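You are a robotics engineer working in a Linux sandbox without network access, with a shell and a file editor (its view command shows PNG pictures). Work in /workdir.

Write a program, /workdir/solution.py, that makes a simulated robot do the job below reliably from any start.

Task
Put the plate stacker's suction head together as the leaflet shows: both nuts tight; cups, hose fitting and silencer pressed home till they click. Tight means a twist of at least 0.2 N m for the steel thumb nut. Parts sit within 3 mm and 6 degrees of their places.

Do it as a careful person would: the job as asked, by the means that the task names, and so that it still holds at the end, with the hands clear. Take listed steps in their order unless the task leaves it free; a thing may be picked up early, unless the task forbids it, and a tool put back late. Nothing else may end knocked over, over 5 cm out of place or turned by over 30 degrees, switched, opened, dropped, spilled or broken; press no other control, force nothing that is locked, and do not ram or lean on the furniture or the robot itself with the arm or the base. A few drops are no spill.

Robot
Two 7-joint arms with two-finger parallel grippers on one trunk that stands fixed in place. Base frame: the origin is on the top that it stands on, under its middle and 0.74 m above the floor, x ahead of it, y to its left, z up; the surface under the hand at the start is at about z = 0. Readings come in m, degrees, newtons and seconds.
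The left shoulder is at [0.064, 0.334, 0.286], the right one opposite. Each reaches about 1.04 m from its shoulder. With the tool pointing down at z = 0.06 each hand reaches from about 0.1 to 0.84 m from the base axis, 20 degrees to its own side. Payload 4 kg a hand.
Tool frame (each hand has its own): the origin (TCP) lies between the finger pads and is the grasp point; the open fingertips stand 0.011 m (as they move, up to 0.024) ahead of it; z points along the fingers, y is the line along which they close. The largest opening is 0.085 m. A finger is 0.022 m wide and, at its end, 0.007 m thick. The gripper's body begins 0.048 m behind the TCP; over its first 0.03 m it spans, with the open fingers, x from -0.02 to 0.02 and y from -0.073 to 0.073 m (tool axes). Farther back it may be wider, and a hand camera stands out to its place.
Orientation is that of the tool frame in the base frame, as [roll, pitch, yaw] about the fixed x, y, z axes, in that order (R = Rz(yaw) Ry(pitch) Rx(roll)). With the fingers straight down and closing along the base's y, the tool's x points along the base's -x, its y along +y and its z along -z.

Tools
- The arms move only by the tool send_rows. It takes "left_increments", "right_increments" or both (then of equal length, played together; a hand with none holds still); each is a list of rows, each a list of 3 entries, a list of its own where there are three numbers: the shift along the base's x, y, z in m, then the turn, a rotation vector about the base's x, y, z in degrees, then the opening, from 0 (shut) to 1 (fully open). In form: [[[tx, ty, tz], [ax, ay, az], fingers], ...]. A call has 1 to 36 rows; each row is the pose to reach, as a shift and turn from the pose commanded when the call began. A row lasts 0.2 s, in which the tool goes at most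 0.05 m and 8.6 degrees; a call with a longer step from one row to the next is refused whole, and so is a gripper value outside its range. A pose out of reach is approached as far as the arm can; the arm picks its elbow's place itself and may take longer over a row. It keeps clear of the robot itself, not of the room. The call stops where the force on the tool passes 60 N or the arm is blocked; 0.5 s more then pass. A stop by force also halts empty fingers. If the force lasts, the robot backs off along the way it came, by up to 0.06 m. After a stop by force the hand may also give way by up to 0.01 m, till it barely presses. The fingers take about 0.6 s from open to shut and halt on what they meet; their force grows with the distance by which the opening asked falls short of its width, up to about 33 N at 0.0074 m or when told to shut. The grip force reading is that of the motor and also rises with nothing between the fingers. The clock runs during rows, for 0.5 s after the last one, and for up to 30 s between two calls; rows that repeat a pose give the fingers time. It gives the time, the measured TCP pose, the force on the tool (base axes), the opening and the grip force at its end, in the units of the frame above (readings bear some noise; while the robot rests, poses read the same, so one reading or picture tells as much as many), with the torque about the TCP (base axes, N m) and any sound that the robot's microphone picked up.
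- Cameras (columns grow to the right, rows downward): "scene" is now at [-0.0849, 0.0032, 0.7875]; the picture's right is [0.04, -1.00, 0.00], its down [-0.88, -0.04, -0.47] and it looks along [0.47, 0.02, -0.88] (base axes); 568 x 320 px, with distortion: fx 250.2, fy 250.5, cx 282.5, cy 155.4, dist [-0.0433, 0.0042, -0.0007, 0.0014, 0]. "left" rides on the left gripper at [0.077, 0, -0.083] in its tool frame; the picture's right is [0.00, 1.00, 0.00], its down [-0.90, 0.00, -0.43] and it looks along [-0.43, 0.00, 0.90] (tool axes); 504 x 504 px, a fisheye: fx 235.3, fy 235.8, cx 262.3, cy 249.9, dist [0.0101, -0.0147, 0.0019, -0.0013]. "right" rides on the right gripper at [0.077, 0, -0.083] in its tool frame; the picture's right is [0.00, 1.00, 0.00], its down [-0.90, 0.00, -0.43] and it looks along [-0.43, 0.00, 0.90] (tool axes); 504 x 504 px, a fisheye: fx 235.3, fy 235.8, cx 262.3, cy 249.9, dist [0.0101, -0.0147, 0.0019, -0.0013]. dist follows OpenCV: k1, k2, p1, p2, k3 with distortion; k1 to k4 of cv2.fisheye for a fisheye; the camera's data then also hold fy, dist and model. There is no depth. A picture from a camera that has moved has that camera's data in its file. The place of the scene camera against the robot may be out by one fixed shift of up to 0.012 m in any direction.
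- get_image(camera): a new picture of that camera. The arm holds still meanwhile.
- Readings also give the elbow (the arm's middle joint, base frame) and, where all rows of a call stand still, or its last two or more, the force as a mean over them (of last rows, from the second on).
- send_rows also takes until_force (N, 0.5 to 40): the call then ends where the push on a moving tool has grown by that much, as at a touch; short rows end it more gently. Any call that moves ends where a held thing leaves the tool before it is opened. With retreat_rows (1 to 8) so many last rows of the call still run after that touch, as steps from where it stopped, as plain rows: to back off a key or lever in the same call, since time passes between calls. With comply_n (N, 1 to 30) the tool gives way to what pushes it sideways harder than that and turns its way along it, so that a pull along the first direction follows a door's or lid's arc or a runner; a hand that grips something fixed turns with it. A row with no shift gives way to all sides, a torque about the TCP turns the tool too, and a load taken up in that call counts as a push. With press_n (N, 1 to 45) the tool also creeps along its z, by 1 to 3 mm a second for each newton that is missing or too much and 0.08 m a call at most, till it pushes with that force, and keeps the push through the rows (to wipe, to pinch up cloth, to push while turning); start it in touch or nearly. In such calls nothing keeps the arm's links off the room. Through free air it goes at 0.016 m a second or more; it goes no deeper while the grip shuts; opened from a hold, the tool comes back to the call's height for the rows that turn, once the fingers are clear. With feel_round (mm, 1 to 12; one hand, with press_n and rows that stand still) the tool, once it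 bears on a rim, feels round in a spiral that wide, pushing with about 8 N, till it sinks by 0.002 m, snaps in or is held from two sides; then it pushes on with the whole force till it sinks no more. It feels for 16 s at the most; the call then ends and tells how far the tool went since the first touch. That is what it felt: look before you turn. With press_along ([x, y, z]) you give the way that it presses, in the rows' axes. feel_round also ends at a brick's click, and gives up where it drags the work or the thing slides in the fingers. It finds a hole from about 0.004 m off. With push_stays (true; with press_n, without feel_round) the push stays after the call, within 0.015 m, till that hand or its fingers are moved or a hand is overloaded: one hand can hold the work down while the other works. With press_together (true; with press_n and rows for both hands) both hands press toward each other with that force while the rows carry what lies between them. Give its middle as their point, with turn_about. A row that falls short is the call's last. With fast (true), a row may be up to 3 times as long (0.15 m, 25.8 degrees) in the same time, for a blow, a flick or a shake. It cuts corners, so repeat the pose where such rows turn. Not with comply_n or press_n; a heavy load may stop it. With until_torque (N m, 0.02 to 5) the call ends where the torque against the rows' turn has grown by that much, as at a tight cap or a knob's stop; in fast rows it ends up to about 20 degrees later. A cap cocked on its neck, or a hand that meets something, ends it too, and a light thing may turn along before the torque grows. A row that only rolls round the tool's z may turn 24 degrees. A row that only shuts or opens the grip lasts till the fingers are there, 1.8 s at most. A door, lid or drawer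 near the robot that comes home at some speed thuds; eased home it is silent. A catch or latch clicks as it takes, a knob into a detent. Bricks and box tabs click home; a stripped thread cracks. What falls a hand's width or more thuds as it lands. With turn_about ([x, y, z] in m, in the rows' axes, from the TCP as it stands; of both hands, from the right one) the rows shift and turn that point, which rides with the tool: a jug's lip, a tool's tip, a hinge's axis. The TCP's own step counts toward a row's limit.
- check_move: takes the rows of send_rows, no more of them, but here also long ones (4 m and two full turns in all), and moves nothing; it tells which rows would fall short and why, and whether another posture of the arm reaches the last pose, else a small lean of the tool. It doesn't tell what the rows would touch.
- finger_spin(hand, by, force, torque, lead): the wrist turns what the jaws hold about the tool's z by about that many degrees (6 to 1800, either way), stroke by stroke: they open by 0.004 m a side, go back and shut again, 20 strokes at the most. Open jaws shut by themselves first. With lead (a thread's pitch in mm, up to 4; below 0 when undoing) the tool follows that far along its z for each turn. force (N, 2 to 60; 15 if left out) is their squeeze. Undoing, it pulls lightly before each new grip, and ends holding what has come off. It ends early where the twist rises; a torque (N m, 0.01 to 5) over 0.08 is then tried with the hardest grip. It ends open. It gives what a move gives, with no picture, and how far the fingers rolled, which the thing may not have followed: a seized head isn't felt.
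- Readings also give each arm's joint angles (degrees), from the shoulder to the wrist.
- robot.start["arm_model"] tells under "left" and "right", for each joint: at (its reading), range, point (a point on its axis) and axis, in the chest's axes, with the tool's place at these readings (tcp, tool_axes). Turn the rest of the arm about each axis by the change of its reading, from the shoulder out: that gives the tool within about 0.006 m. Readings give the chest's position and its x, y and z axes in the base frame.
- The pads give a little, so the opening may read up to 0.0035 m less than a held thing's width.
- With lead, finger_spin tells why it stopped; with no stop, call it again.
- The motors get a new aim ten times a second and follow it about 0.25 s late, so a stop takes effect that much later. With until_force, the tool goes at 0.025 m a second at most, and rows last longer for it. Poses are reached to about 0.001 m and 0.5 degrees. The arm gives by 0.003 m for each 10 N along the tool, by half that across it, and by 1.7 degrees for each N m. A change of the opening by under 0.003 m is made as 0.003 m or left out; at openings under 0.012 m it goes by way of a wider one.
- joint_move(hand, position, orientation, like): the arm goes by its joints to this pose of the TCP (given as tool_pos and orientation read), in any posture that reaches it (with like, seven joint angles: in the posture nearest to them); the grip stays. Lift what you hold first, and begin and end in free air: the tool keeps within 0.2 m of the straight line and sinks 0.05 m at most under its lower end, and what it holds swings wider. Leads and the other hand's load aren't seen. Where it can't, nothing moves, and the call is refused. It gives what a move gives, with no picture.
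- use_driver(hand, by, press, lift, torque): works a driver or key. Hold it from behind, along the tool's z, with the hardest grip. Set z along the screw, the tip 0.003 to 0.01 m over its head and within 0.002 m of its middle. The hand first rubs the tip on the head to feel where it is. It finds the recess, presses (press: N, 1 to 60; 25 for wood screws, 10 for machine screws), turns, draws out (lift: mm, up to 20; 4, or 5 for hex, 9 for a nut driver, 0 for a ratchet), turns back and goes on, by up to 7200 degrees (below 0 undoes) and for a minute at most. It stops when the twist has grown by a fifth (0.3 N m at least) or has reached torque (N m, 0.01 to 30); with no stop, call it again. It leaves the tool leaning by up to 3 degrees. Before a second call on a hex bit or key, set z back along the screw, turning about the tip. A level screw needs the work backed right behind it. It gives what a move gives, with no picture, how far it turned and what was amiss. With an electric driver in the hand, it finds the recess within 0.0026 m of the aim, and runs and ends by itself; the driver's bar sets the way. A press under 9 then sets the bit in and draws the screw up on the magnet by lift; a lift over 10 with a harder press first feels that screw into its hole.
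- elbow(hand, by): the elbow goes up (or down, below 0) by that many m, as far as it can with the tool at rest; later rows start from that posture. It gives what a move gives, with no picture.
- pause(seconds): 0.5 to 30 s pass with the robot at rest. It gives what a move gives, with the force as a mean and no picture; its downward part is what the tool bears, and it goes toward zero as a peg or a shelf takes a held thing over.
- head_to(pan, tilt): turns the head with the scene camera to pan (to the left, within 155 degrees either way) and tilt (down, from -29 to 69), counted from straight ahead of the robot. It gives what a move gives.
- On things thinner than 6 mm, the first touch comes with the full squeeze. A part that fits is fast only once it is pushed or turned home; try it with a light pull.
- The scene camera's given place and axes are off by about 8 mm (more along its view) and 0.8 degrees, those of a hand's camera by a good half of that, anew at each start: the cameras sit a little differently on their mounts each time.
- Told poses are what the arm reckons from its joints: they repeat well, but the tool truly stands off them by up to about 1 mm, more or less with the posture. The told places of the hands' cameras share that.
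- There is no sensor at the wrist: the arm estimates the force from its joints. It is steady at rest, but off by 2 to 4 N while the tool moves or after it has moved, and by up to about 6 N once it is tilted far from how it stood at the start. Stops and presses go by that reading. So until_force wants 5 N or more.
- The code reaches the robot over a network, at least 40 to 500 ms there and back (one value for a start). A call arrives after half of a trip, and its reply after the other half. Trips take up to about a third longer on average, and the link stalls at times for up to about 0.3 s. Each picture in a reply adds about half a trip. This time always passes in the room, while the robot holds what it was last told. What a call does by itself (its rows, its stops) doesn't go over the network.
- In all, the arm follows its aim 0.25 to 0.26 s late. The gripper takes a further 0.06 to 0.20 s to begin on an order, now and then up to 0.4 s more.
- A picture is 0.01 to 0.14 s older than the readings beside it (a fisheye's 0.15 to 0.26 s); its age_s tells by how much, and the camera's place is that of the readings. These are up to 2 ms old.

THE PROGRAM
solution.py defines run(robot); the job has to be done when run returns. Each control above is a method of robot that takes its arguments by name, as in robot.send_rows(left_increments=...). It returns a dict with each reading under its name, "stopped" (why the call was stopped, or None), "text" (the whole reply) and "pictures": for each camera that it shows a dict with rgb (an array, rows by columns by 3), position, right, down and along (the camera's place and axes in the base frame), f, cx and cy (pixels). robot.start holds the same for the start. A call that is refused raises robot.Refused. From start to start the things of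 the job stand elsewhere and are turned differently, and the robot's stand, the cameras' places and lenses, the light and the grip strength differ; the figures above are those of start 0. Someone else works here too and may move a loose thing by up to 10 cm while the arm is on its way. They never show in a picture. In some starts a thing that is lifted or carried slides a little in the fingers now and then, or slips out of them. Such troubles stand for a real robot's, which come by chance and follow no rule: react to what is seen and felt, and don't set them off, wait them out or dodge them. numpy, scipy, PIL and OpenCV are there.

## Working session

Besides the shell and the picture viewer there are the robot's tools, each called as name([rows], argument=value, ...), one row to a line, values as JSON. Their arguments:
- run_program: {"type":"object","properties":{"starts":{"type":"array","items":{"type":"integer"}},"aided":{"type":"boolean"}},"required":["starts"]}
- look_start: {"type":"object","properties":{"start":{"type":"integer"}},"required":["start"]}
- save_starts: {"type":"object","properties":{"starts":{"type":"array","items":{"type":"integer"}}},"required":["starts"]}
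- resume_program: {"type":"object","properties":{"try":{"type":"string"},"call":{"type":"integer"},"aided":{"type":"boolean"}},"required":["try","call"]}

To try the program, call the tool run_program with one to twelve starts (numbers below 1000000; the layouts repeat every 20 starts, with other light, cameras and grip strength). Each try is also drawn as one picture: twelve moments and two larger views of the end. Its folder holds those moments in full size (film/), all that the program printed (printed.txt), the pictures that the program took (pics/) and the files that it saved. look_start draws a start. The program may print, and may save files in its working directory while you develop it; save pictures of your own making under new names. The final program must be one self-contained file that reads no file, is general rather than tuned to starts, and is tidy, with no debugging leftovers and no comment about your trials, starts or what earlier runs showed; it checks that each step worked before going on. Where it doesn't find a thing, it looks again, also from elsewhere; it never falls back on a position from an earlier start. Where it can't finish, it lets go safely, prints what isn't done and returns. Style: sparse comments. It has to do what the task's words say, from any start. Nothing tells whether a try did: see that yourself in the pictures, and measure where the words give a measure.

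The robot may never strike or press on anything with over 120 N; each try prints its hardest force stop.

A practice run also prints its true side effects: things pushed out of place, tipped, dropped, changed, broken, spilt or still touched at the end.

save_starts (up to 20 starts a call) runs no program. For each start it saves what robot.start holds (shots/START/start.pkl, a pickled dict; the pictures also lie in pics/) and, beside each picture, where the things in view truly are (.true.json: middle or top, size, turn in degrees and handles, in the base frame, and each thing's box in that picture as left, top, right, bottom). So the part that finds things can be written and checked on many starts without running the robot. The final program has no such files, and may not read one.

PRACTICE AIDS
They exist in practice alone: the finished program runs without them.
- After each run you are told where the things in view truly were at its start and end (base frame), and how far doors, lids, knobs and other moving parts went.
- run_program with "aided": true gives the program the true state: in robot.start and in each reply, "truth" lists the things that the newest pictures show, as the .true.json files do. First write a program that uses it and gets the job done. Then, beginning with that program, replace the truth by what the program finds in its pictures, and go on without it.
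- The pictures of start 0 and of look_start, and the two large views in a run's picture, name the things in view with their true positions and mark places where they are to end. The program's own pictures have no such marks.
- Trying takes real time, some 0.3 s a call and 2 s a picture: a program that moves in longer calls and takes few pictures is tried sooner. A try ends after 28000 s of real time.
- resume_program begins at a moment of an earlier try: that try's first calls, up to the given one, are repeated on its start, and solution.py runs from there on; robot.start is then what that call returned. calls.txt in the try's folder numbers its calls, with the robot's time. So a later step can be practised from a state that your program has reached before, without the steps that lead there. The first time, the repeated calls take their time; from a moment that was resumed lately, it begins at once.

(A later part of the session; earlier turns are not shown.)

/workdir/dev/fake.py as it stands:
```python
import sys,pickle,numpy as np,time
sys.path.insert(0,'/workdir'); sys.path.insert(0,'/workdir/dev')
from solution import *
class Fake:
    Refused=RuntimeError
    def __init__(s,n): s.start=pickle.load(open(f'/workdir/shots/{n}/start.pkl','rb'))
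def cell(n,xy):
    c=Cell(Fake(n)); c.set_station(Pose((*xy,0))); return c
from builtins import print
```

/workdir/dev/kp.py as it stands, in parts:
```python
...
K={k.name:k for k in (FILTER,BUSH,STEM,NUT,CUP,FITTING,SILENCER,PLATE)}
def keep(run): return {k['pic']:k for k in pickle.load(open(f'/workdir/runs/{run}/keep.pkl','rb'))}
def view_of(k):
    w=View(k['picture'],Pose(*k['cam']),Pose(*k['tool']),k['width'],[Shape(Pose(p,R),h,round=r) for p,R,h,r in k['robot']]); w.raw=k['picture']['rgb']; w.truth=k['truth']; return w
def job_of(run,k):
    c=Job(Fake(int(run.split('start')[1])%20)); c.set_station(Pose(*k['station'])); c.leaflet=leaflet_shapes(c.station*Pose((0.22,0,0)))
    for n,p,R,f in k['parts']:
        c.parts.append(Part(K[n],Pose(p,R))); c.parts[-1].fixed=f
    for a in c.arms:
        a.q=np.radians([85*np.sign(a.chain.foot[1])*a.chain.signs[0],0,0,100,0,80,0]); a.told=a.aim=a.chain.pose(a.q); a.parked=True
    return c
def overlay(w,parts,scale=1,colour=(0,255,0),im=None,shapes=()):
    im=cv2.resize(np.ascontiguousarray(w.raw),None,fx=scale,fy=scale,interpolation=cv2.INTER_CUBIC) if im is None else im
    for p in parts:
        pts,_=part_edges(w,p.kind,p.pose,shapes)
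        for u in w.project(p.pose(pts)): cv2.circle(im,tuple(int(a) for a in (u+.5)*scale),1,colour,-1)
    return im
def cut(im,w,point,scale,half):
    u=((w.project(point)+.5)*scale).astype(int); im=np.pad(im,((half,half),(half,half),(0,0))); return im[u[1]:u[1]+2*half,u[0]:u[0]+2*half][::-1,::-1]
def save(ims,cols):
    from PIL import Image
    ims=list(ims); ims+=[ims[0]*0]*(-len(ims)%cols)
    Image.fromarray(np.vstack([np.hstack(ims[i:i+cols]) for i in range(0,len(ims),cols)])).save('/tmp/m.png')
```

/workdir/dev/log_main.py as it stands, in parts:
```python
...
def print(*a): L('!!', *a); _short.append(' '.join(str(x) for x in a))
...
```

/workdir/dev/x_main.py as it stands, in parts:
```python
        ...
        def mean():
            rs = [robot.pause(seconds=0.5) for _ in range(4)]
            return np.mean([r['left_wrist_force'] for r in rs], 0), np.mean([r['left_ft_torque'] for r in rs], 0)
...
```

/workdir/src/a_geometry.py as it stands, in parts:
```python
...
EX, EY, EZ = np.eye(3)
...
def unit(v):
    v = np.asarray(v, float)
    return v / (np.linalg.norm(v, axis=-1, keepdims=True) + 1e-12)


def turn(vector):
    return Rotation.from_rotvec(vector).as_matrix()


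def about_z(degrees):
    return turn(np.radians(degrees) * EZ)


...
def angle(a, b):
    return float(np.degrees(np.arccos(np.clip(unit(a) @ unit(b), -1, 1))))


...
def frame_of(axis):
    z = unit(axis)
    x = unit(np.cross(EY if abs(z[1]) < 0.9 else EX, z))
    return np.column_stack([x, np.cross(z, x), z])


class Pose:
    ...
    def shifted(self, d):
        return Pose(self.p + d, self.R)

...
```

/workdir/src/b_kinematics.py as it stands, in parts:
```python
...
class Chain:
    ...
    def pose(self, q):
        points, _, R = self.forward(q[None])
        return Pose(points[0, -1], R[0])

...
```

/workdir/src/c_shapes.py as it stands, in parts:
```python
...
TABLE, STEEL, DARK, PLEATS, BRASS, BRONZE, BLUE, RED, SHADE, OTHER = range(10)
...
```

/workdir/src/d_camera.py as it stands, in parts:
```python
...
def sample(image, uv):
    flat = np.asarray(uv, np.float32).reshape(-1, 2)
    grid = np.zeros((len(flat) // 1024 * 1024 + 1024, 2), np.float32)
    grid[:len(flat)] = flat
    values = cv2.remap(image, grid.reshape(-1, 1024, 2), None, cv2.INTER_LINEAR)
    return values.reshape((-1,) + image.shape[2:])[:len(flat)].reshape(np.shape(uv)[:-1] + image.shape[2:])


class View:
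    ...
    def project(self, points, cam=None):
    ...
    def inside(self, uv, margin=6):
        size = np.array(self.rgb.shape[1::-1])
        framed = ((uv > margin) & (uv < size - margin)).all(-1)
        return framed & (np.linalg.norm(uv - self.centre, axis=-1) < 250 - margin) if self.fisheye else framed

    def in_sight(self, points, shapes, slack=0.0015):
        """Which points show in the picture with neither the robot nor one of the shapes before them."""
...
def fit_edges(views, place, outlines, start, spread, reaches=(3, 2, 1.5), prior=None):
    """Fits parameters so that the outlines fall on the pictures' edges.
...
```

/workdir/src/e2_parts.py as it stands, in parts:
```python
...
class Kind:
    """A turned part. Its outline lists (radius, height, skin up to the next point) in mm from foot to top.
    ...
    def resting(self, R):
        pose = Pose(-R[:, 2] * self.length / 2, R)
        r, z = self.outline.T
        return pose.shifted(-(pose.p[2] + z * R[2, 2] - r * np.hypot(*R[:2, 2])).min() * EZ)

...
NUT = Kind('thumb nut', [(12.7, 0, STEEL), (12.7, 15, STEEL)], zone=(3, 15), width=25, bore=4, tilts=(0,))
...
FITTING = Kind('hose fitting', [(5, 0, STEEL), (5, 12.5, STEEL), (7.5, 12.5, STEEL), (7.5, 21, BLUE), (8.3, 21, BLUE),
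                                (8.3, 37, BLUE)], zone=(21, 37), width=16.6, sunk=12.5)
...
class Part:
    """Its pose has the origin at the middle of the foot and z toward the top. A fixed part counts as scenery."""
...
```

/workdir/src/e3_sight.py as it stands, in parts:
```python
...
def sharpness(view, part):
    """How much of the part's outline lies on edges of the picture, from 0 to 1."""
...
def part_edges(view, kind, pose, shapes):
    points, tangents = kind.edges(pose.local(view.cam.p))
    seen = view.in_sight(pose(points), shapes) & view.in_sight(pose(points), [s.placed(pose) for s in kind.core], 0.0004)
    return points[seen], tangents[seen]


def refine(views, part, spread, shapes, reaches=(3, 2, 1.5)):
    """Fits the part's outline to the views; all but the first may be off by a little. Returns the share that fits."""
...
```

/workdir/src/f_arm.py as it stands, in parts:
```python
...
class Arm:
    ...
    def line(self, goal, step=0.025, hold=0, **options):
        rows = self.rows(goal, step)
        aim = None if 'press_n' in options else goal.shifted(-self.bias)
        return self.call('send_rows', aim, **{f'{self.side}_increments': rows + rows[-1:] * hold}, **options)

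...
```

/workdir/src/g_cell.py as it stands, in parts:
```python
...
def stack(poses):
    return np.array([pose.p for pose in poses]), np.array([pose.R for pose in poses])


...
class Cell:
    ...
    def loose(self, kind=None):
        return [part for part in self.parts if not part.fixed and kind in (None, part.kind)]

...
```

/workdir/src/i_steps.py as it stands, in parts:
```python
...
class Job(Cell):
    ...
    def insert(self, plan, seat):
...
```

View /tmp/m.png

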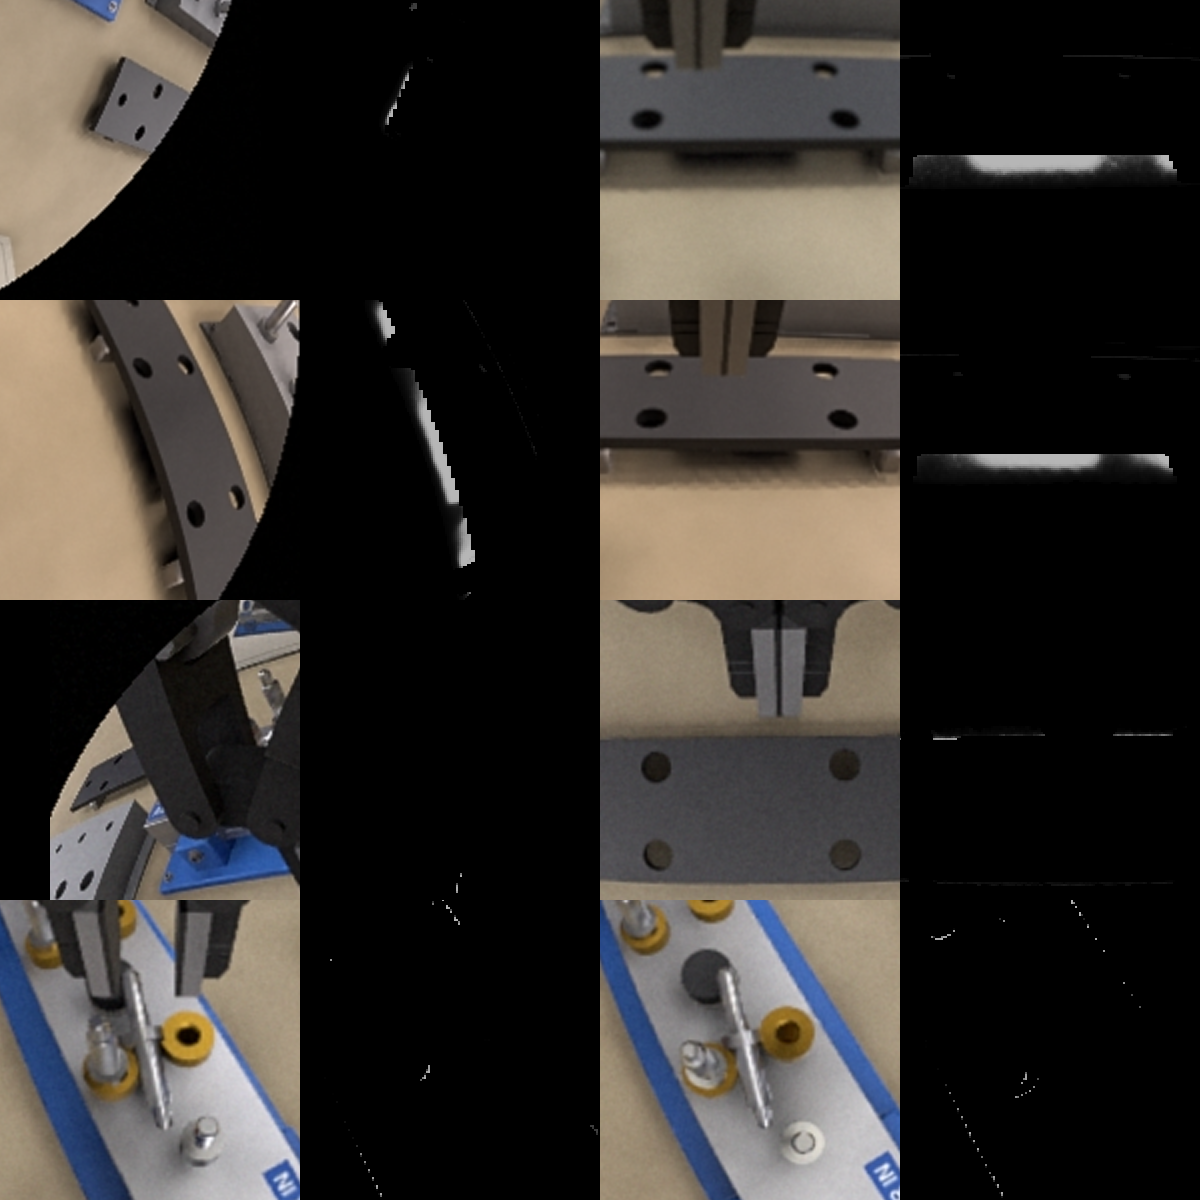

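```bash
cd /workdir
cat > dev/t_hand.py <<'E'
import sys; sys.path.insert(0,'/workdir/dev')
from kp import *
import glob,os
NM={'thumb nut':'steel thumb nut'}
def in_hand(view,kind,pose,shapes,sx=0.002):
    tool=view.tool; 
    axis=pose(np.array([[0,0,kind.zone.mean()]]))[0]
    def at(v): 
        R=turn(tool.R[:,1]*v[3]); return Pose(axis+tool.R@v[:3]+R@(pose.p-axis),R@pose.R)
    v,share=fit_edges([view],lambda v,i:(at(v),view.cam),lambda v,i:part_edges(view,kind,at(v),shapes),np.zeros(4),[sx,0.0003,0.0006,np.radians(1.5)],(4,3,2,1.5))
    return at(v),v,share
res=collections.defaultdict(list)
for d in sorted(glob.glob('/workdir/runs/020_start*')):
    run=os.path.basename(d); ks=keep(run)
    for n,k in ks.items():
        if not k['held'] or n>130: continue
        w=view_of(k); kind=K[k['held'][0]]; pose=w.tool*Pose(*k['held'][1:])
        mid=pose(kind.length/2*EZ)
        ts=[t for t in w.truth if t['name']==NM.get(kind.name,kind.name)]
        p,v,share=in_hand(w,kind,pose,[])
        t=min(ts,key=lambda t:np.linalg.norm(t['centre']-mid)) if ts else None
        ex=unit(w.tool.R[:,0]*(1,1,0))
        e0=(t['centre']-mid)@ex if t and np.linalg.norm(t['centre']-mid)<.01 else np.nan
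        res[kind.name].append((e0*1e3,(p(kind.length/2*EZ)-mid)@ex*1e3,(p.p-pose.p)@ex*1e3,np.degrees(v[3]),share))
        if abs(e0)>0.0015 or abs(res[kind.name][-1][2])>1.5: print(run,n,kind.name,np.round(res[kind.name][-1],1),'tilt',round(angle(w.tool.axis,-EZ)))
for k,r in res.items():
    r=np.array(r); print(k,len(r),'prior err',np.nanmean(r[:,0]).round(2),np.nanstd(r[:,0]).round(2),'post',np.nanmean(r[:,0]-r[:,1]).round(2),np.nanstd(r[:,0]-r[:,1]).round(2),'foot',r[:,2].mean().round(2),r[:,2].std().round(2),'share',r[:,4].mean().round(2))
E
python dev/t_hand.py
```

```text
020_start1 16 guide bush [ 0.3 -1.4 -1.9 -2.1  0.7] tilt 0
020_start1 19 guide bush [ 0.4 -1.1 -1.7 -2.2  0.6] tilt 0
020_start1 22 guide bush [ 0.6 -1.1 -1.8 -2.5  0.9] tilt 0
020_start1 39 guide bush [-0.  -1.2 -1.6 -1.4  0.6] tilt 0
020_start1 45 plunger stem [-1.3 -1.3 -1.7 -0.7  0.6] tilt 0
020_start1 60 thumb nut [ 1.9 -0.2 -0.3 -1.   0.6] tilt 0
020_start1 72 suction cup [ 2.1  1.2  1.1 -1.   0.6] tilt 0
020_start11 19 guide bush [-0.1 -0.9 -1.5 -2.1  0.8] tilt 0
020_start11 22 guide bush [-0.6 -1.1 -1.6 -1.7  0.8] tilt 0
020_start11 33 plunger stem [-0.2 -0.8 -1.6 -1.4  0.6] tilt 0
020_start11 36 plunger stem [-0.9 -1.7 -2.9 -2.2  0.7] tilt 0
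020_start12 14 guide bush [-0.7 -1.2 -1.6 -1.5  0.7] tilt 0
020_start12 22 guide bush [ 0.4 -1.8 -2.3 -1.6  0.9] tilt 15
020_start12 42 plunger stem [-0.1 -1.3 -1.9 -1.   0.4] tilt 0
020_start12 47 plunger stem [-0.1 -1.4 -2.2 -1.4  0.6] tilt 0
020_start12 53 plunger stem [ 1.6 -0.   0.4  0.7  0.4] tilt 0
020_start12 86 thumb nut [-1.6  0.9  1.1  2.   0.4] tilt 0
020_start14 45 plunger stem [-0.3 -1.1 -1.9 -1.4  0.7] tilt 0
020_start18 44 guide bush [ 0.6 -1.  -1.6 -2.   0.9] tilt 15
020_start18 47 plunger stem [-0.2 -1.3 -1.8 -0.9  0.6] tilt 15
020_start19 23 guide bush [-0.4 -1.3 -2.  -2.4  0.7] tilt 0
020_start19 26 guide bush [-0.5 -1.2 -1.5 -1.1  0.7] tilt 0
020_start19 29 guide bush [ 1.8 -0.7 -1.3 -2.2  0.8] tilt 0
020_start19 32 guide bush [ 0.  -1.3 -1.9 -2.   0.7] tilt 0
020_start2 16 guide bush [-0.3 -1.2 -1.5 -1.2  0.7] tilt 0
020_start2 19 guide bush [ 0.  -1.1 -1.6 -1.8  0.8] tilt 0
020_start2 25 guide bush [ 0.3 -1.1 -1.6 -1.9  0.9] tilt 15
020_start2 31 plunger stem [1.2 0.8 1.6 1.4 0.6] tilt 0
020_start2 37 plunger stem [2.3 0.8 1.3 0.9 0.5] tilt 0
020_start3 13 dust filter [-0.9 -1.5 -1.7 -0.6  0.7] tilt 0
020_start3 18 guide bush [-1.1 -1.6 -1.9 -1.   0.8] tilt 30
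020_start3 24 guide bush [ 0.7 -1.4 -1.8 -1.6  0.8] tilt 0
020_start3 33 plunger stem [1.8 0.1 1.2 2.  0.7] tilt 0
020_start5 37 guide bush [-1.5 -1.2 -1.6 -1.5  0.6] tilt 0
020_start5 43 plunger stem [ 1.7 -0.6 -1.1 -0.9  0.6] tilt 0
020_start5 47 plunger stem [ 2.  -0.1 -0.9 -1.4  0.5] tilt 0
020_start5 50 plunger stem [ 1.2 -1.1 -1.7 -1.1  0.5] tilt 0
020_start6 11 dust filter [ 0.2 -1.9 -2.6 -2.1  0.7] tilt 0
020_start6 20 guide bush [ 0.3 -1.6 -2.2 -2.2  0.8] tilt 15
020_start6 23 guide bush [ 0.4 -1.3 -1.8 -1.9  0.8] tilt 0
020_start6 29 plunger stem [-0.1 -0.9 -1.7 -1.3  0.5] tilt 0
020_start7 11 dust filter [-0.1 -1.5 -1.6 -0.3  0.8] tilt 0
020_start7 14 guide bush [ 0.4 -1.  -1.5 -2.   0.7] tilt 0
020_start7 26 guide bush [ 0.3 -1.4 -2.  -2.   0.8] tilt 15
020_start7 38 plunger stem [ 3.3 -0.7 -0.5  0.4  0.5] tilt 15
020_start8 24 guide bush [ 1.8  0.3 -0.1 -1.6  0.8] tilt 0
020_start8 27 plunger stem [-0.6 -1.4 -2.5 -1.9  0.6] tilt 0
020_start8 30 plunger stem [ 0.3 -1.1 -2.1 -1.9  0.7] tilt 0
020_start8 42 thumb nut [ 1.9  0.5  0.4 -0.8  0.6] tilt 0
dust filter 12 prior err 0.14 0.72 post 1.18 0.62 foot -1.16 0.56 share 0.72
guide bush 48 prior err 0.2 0.66 post 1.06 0.65 foot -1.33 0.49 share 0.76
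plunger stem 48 prior err 0.62 0.93 post 0.97 0.81 foot -0.45 1.12 share 0.61
keeper plate 11 prior err 0.54 0.39 post 0.53 0.29 foot 0.0 0.27 share 0.87
thumb nut 29 prior err 0.21 0.87 post 0.4 0.93 foot -0.29 0.47 share 0.66
suction cup 36 prior err 0.14 0.77 post 0.02 0.74 foot 0.07 0.36 share 0.52
hose fitting 10 prior err 0.08 0.0 post 0.81 0.0 foot -0.68 0.84 share 0.71
silencer 9 prior err nan nan post nan nan foot -0.24 0.27 share 0.68/workdir/dev/t_hand.py:27: RuntimeWarning: Mean of empty slice
  r=np.array(r); print(k,len(r),'prior err',np.nanmean(r[:,0]).round(2),np.nanstd(r[:,0]).round(2),'post',np.nanmean(r[:,0]-r[:,1]).round(2),np.nanstd(r[:,0]-r[:,1]).round(2),'foot',r[:,2].mean().round(2),r[:,2].std().round(2),'share',r[:,4].mean().round(2))
numpy/lib/_nanfunctions_impl.py:2015: RuntimeWarning: Degrees of freedom <= 0 for slice.
  var = nanvar(a, axis=axis, dtype=dtype, out=out, ddof=ddof,
```

```bash
cd /workdir; grep -n -E -A45 '== hose' runs/020_start18/log.txt | cut -c1-170 | grep -v plan | head -48; cat > /tmp/a.py <<'E'
import sys; sys.path.insert(0,'/workdir/dev')
from kp import *
ims=[]
run='020_start18'; ks=keep(run)
ns=[n for n,k in ks.items() if k['held'] and k['held'][0]=='hose fitting']
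for n in ns:
    k=ks[n-1]; w=view_of(k); job=job_of(run,k); ps=job.loose(FITTING)
    ims.append(cut(overlay(w,ps,4),w,job.station((0.06,-0.012,0.008)),4,200))
    k=ks[n]; w=view_of(k); p=Part(FITTING,w.tool*Pose(*k['held'][1:]))
    ims.append(cut(overlay(w,[p],3),w,p.middle,3,200))
    k=ks[n+1]; w=view_of(k);
    ims.append(cut(overlay(w,[],3),w,job.station((0,0.119,0.06)) if n==ns[1] else job.station((0.06,-0.012,0.008)),3,200))
save(ims,3)
E
python /tmp/a.py
```

```text
426:== hose fitting [0.0, 119.0, 39.5] cpu 60
428-  c455 t1336 r send_rows  p[71.0, -27.1, 77.6] F[-2.0, -1.0, 1.0] w50.9 
429-  c456 pic 81 right
430-!! hose fitting: it is not where it was seen
431-  c457 t1338 r send_rows  p[71.1, -27.2, 118.0] F[-1.0, -1.0, 2.0] w50.9 
432-  c459 t1342 r send_rows  p[151.1, -33.0, 155.6] F[-1.0, -3.0, 1.0] w85.1 
433-  c460 pic 82 right
435-  c461 t1344 l send_rows  p[-151.6, 428.1, 342.6] F[0.0, 1.0, 2.0] w30.8 
436-  c466 pic 83 left
437-   measured hose fitting [60.2, -12.5, 8.2] tilt 92 share 0.72 
439-  c468 t1364 l send_rows  p[82.0, -7.8, 57.1] F[2.0, 2.0, 0.0] w30.8 
440-  c469 t1366 l send_rows {'until_force': 10} p[82.2, -8.5, 26.8] F[1.0, 2.0, -0.0] w30.8 
441-  c470 t1367 l send_rows  p[82.2, -8.5, 27.0] F[1.0, 2.0, 0.0] w30.8 
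442-  c471 t1368 l send_rows  p[82.2, -8.5, 26.9] F[1.0, 2.0, -0.0] w15.6 
443-  c472 t1370 l send_rows  p[82.6, -7.3, 77.5] F[2.0, 2.0, -2.0] w15.6 
444-  c473 t1372 l send_rows  p[82.2, 25.1, 85.6] F[0.0, 2.0, -1.0] w15.6 
445-  c476 pic 84 left
446-   in hand 
447-   bar offset [1.0, 0.4, 0.6]
448-  c477 t1384 l send_rows  p[17.5, 129.2, 105.4] F[0.0, 3.0, 0.0] w15.6 
449-  c478 t1386 l send_rows {'until_force': 8} p[17.4, 129.3, 94.0] F[1.0, 2.0, 1.0] w15.6 {'stopped': 'stopped in row 6 (left hand): F'}
450-  c479 t1404 l send_rows {'press_n': 10, 'feel_round': 4} p[16.9, 130.6, 93.5] F[1.0, 3.0, 9.0] w15.6 {'the left tool went since the first touch': '[-0.0007, 0.0011, 
451-  c480 t1405 l send_rows {'until_force': 8} p[16.9, 130.4, 93.4] F[0.0, 4.0, 1.0] w15.6 {'stopped': 'stopped in row 3 (left hand): F'}
452-  c481 t1422 l send_rows {'press_n': 10, 'feel_round': 4} p[16.2, 131.1, 93.0] F[3.0, 2.0, 6.0] w15.6 {'the left tool went since the first touch': '[-0.0009, 0.0006, 
453-  c482 t1423 l send_rows {'until_force': 8} p[16.4, 131.1, 92.8] F[2.0, 3.0, -0.0] w15.6 {'stopped': 'stopped in row 3 (left hand): F'}
454-  c483 t1440 l send_rows {'press_n': 10, 'feel_round': 8} p[9.7, 133.7, 91.9] F[-0.0, -1.0, 7.0] w15.6 {'the left tool went since the first touch': '[-0.0063, 0.0018,
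455-   left 11.4
456-  c484 t1441 l send_rows  p[10.2, 134.4, 102.3] F[1.0, 4.0, -0.0] w15.6 
457-!! hose fitting: it did not go in
458-  c485 t1443 l send_rows  p[10.2, 134.4, 142.8] F[0.0, 2.0, -0.0] w15.6 
459-  c486 t1445 l send_rows  p[22.5, 131.1, 143.8] F[1.0, 2.0, 0.0] w15.6 
460-  c489 t1456 l send_rows  p[81.6, -7.6, 56.8] F[0.0, 2.0, 1.0] w15.6 
461-  c490 t1459 l send_rows {'until_force': 6} p[82.9, -8.0, 26.7] F[1.0, 3.0, 5.0] w15.6 
462-  c491 t1460 l send_rows  p[82.9, -8.0, 26.6] F[1.0, 3.0, 1.0] w31.2 
463-  c492 t1462 l send_rows  p[82.7, -7.9, 75.0] F[2.0, 2.0, -1.0] w31.2 
464-  c494 t1466 l send_rows  p[53.2, 199.0, 154.3] F[1.0, 1.0, -1.0] w85.1 
465-  c495 pic 85 left
466-   shows False 0.16 [-0.7, -1.2, 1.8] 
468-  c496 t1468 l send_rows  p[53.2, 199.0, 154.3] F[1.0, 1.0, -1.0] w30.8 
469-  c498 pic 86 left
470-   measured hose fitting [61.8, -13.3, 8.5] tilt 92 share 0.67 
```

View /tmp/m.png

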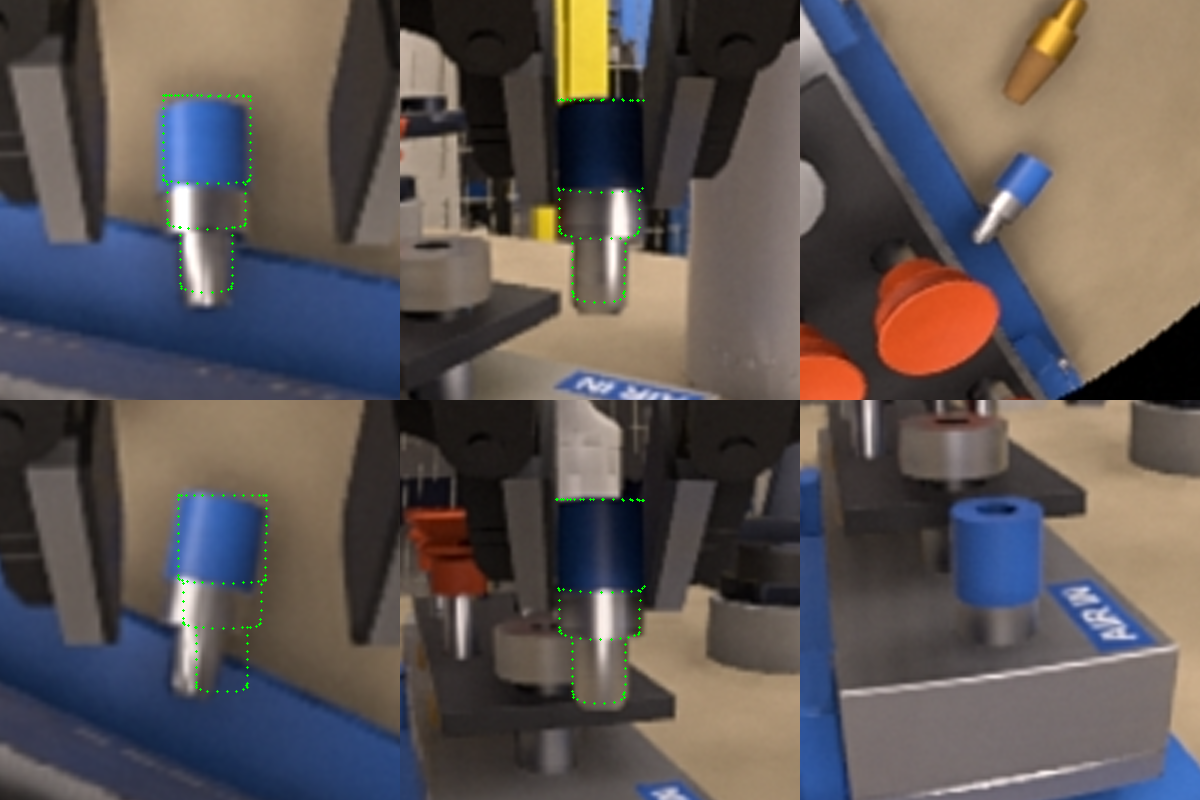

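```bash
cd /workdir; cp -r src dev/src_020; cat > /tmp/a.py <<'E'
import sys; sys.path.insert(0,'/workdir/dev')
from kp import *
N=Kind('thumb nut', [(7.5,0,STEEL),(7.5,4,STEEL),(12.7, 4, STEEL), (12.7, 15, STEEL)], zone=(4, 15), width=25, bore=3.6, tilts=(0,))
ims=[]
for run,pics in (('020_start7',[61,62,63,104,106,113,54]),('020_start12',[85])):
  ks=keep(run)
  for n in pics:
    k=ks[n]; w=view_of(k)
    t=min([t for t in w.truth if t['name']=='steel thumb nut'],key=lambda t:np.linalg.norm((np.array(t['centre'])-w.tool.p)[:2]))
    best=None
    axes=[about_z(y)@EX for y in range(0,360,10)] if t['tilt']==90 else [EZ*(1 if t['tilt']==0 else -1)]
    for a in axes:
        p=Part(N,N.resting(frame_of(a)).shifted(np.array(t['centre'])*(1,1,0)))
        refine([w],p,np.r_[.001,.001,.0003,0.01,0.01,.05],[]); s=sharpness(w,p)
        if best is None or s>best[0]: best=(s,p)
    print(n,best[0],best[1].pose.axis.round(2),t['yaw'])
    ims.append(cut(overlay(w,[best[1]],6),w,np.array(t['centre']),6,150))
save(ims,4)
E
python /tmp/a.py
```

```text
61 0.6293187737464905 [ 0.52 -0.86 -0.  ] 30.0
62 0.5875478982925415 [ 0.51 -0.86  0.  ] 30.0
63 0.6036583781242371 [ 0.49 -0.87 -0.01] 30.0
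104 0.5938659310340881 [-0.02 -1.    0.  ] -1.0
106 0.6516802310943604 [ 0. -1. -0.] -1.0
113 0.7827897667884827 [-0.    0.01 -1.  ] -105.0
54 0.8466252684593201 [ 0. -0.  1.] -9.0
85 0.726972222328186 [-0.01  0.   -1.  ] 100.0
```

View /tmp/m.png

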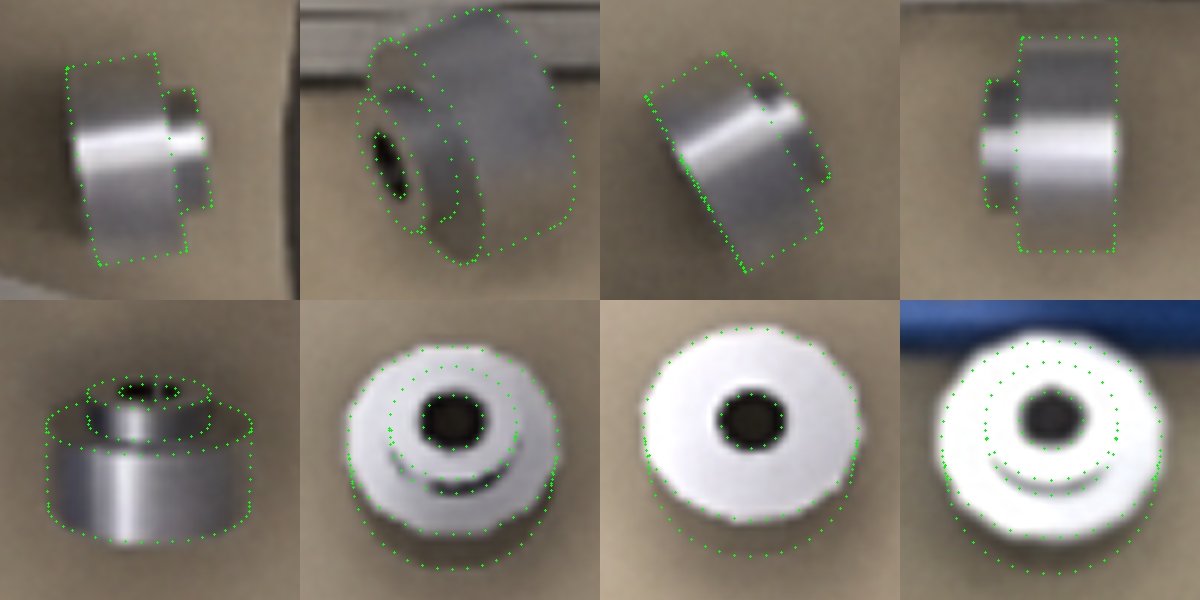

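```bash
cd /workdir; grep -h finger_sp runs/020_start*/log.txt | grep -o "'stopped': '[^']*'" | sed 's/[0-9.]\+/N/g' | sort | uniq -c; for s in 1 2 3 5 6 8 14 18 19; do grep -h finger_sp runs/020_start$s/log.txt | sed -E "s/.*\} p\[[^,]*,[^,]*, ([0-9.]*)\].*rolled': '([0-9]*).*/\1:\2/" | tr '\n' ' '; echo; done; cat > /tmp/a.py <<'E'
import sys; sys.path.insert(0,'/workdir/dev')
from kp import *
ims=[]
for run in ('020_start2','020_start8','020_start18'):
  ks=keep(run); c=[]
  for n,k in ks.items():
    if any(x[0]=='thumb nut' and x[3] for x in k['parts']):
        w=view_of(k); st=Pose(*k['station']); pt=st((0.1,0.26,0.01))
        if w.inside(w.project(pt),60) and w.in_sight(pt[None],[])[0]: c.append((np.linalg.norm(w.cam.p-pt),n))
  for d,n in sorted(c)[:1]:
    k=ks[n]; w=view_of(k); st=Pose(*k['station']); print(run,n,d)
    x,y=np.meshgrid(np.arange(0.04,0.16,0.0003),np.arange(0.18,0.34,0.0003),indexing='ij')
    im=np.uint8(sample(w.rgb,w.project(st(np.stack([x,y,0*x+0.012],-1))))).copy()
    for a in (68,132): cv2.line(im,(0,int((a-40)/.3)),(533,int((a-40)/.3)),(0,255,0))
    for a in (200,208,312,320): cv2.line(im,(int((a-180)/.3),0),(int((a-180)/.3),400),(0,255,0))
    ims.append(im)
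save(ims,3)
E
python /tmp/a.py
```

```text
      1 'stopped': 'the force on the tool passed its limit at N N (the readings are from after the stop)'
      1 'stopped': 'the grip shut on nothing'
     41 'stopped': 'the twist at the wrist rose to the torque asked for'
106.9:720 103.2:720 101.0:720 102.5:21 102.4:22 105.9:720 103.1:720 100.3:720 103.1:11 104.6:267 
106.3:720 103.8:720 101.1:720 102.2:11 102.7:11 105.8:720 104.6:720 101.0:720 102.1:1 103.8:720 104.3:657 102.4:20 103.5:241 
106.0:720 103.2:720 100.9:720 102.9:56 102.6:2 105.4:720 101.8:720 101.1:720 102.4:21 102.9:22 
105.3:720 101.7:720 100.2:720 103.5:397 104.7:558 107.1:710 104.4:216 105.2:544 106.1:720 105.5:720 101.4:720 102.3:217 103.3:403 
105.5:720 103.5:720 100.3:720 100.8:61 101.6:180 105.3:720 102.2:720 100.2:720 103.1:11 103.0:701 102.2:22 103.0:104 
106.7:720 103.5:720 100.3:720 103.2:229 102.6:327 107.4:720 103.3:720 100.6:720 102.8:111 103.0:471 
106.0:720 96.4:160 101.2:720 100.7:572 102.3:263 106.7:720 103.6:720 99.8:720 101.4:71 104.0:260 
104.8:720 101.7:720 99.8:720 102.6:232 103.5:246 105.7:720 101.9:720 100.6:720 102.8:45 104.1:148 
106.1:720 103.0:720 100.1:720 100.4:11 102.6:257 106.4:720 101.1:720 100.1:720 102.5:223 103.0:38 
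020_start2 70 0.5062658082076492
020_start8 63 0.350632514723114
020_start18 85 0.27435378094054197
```

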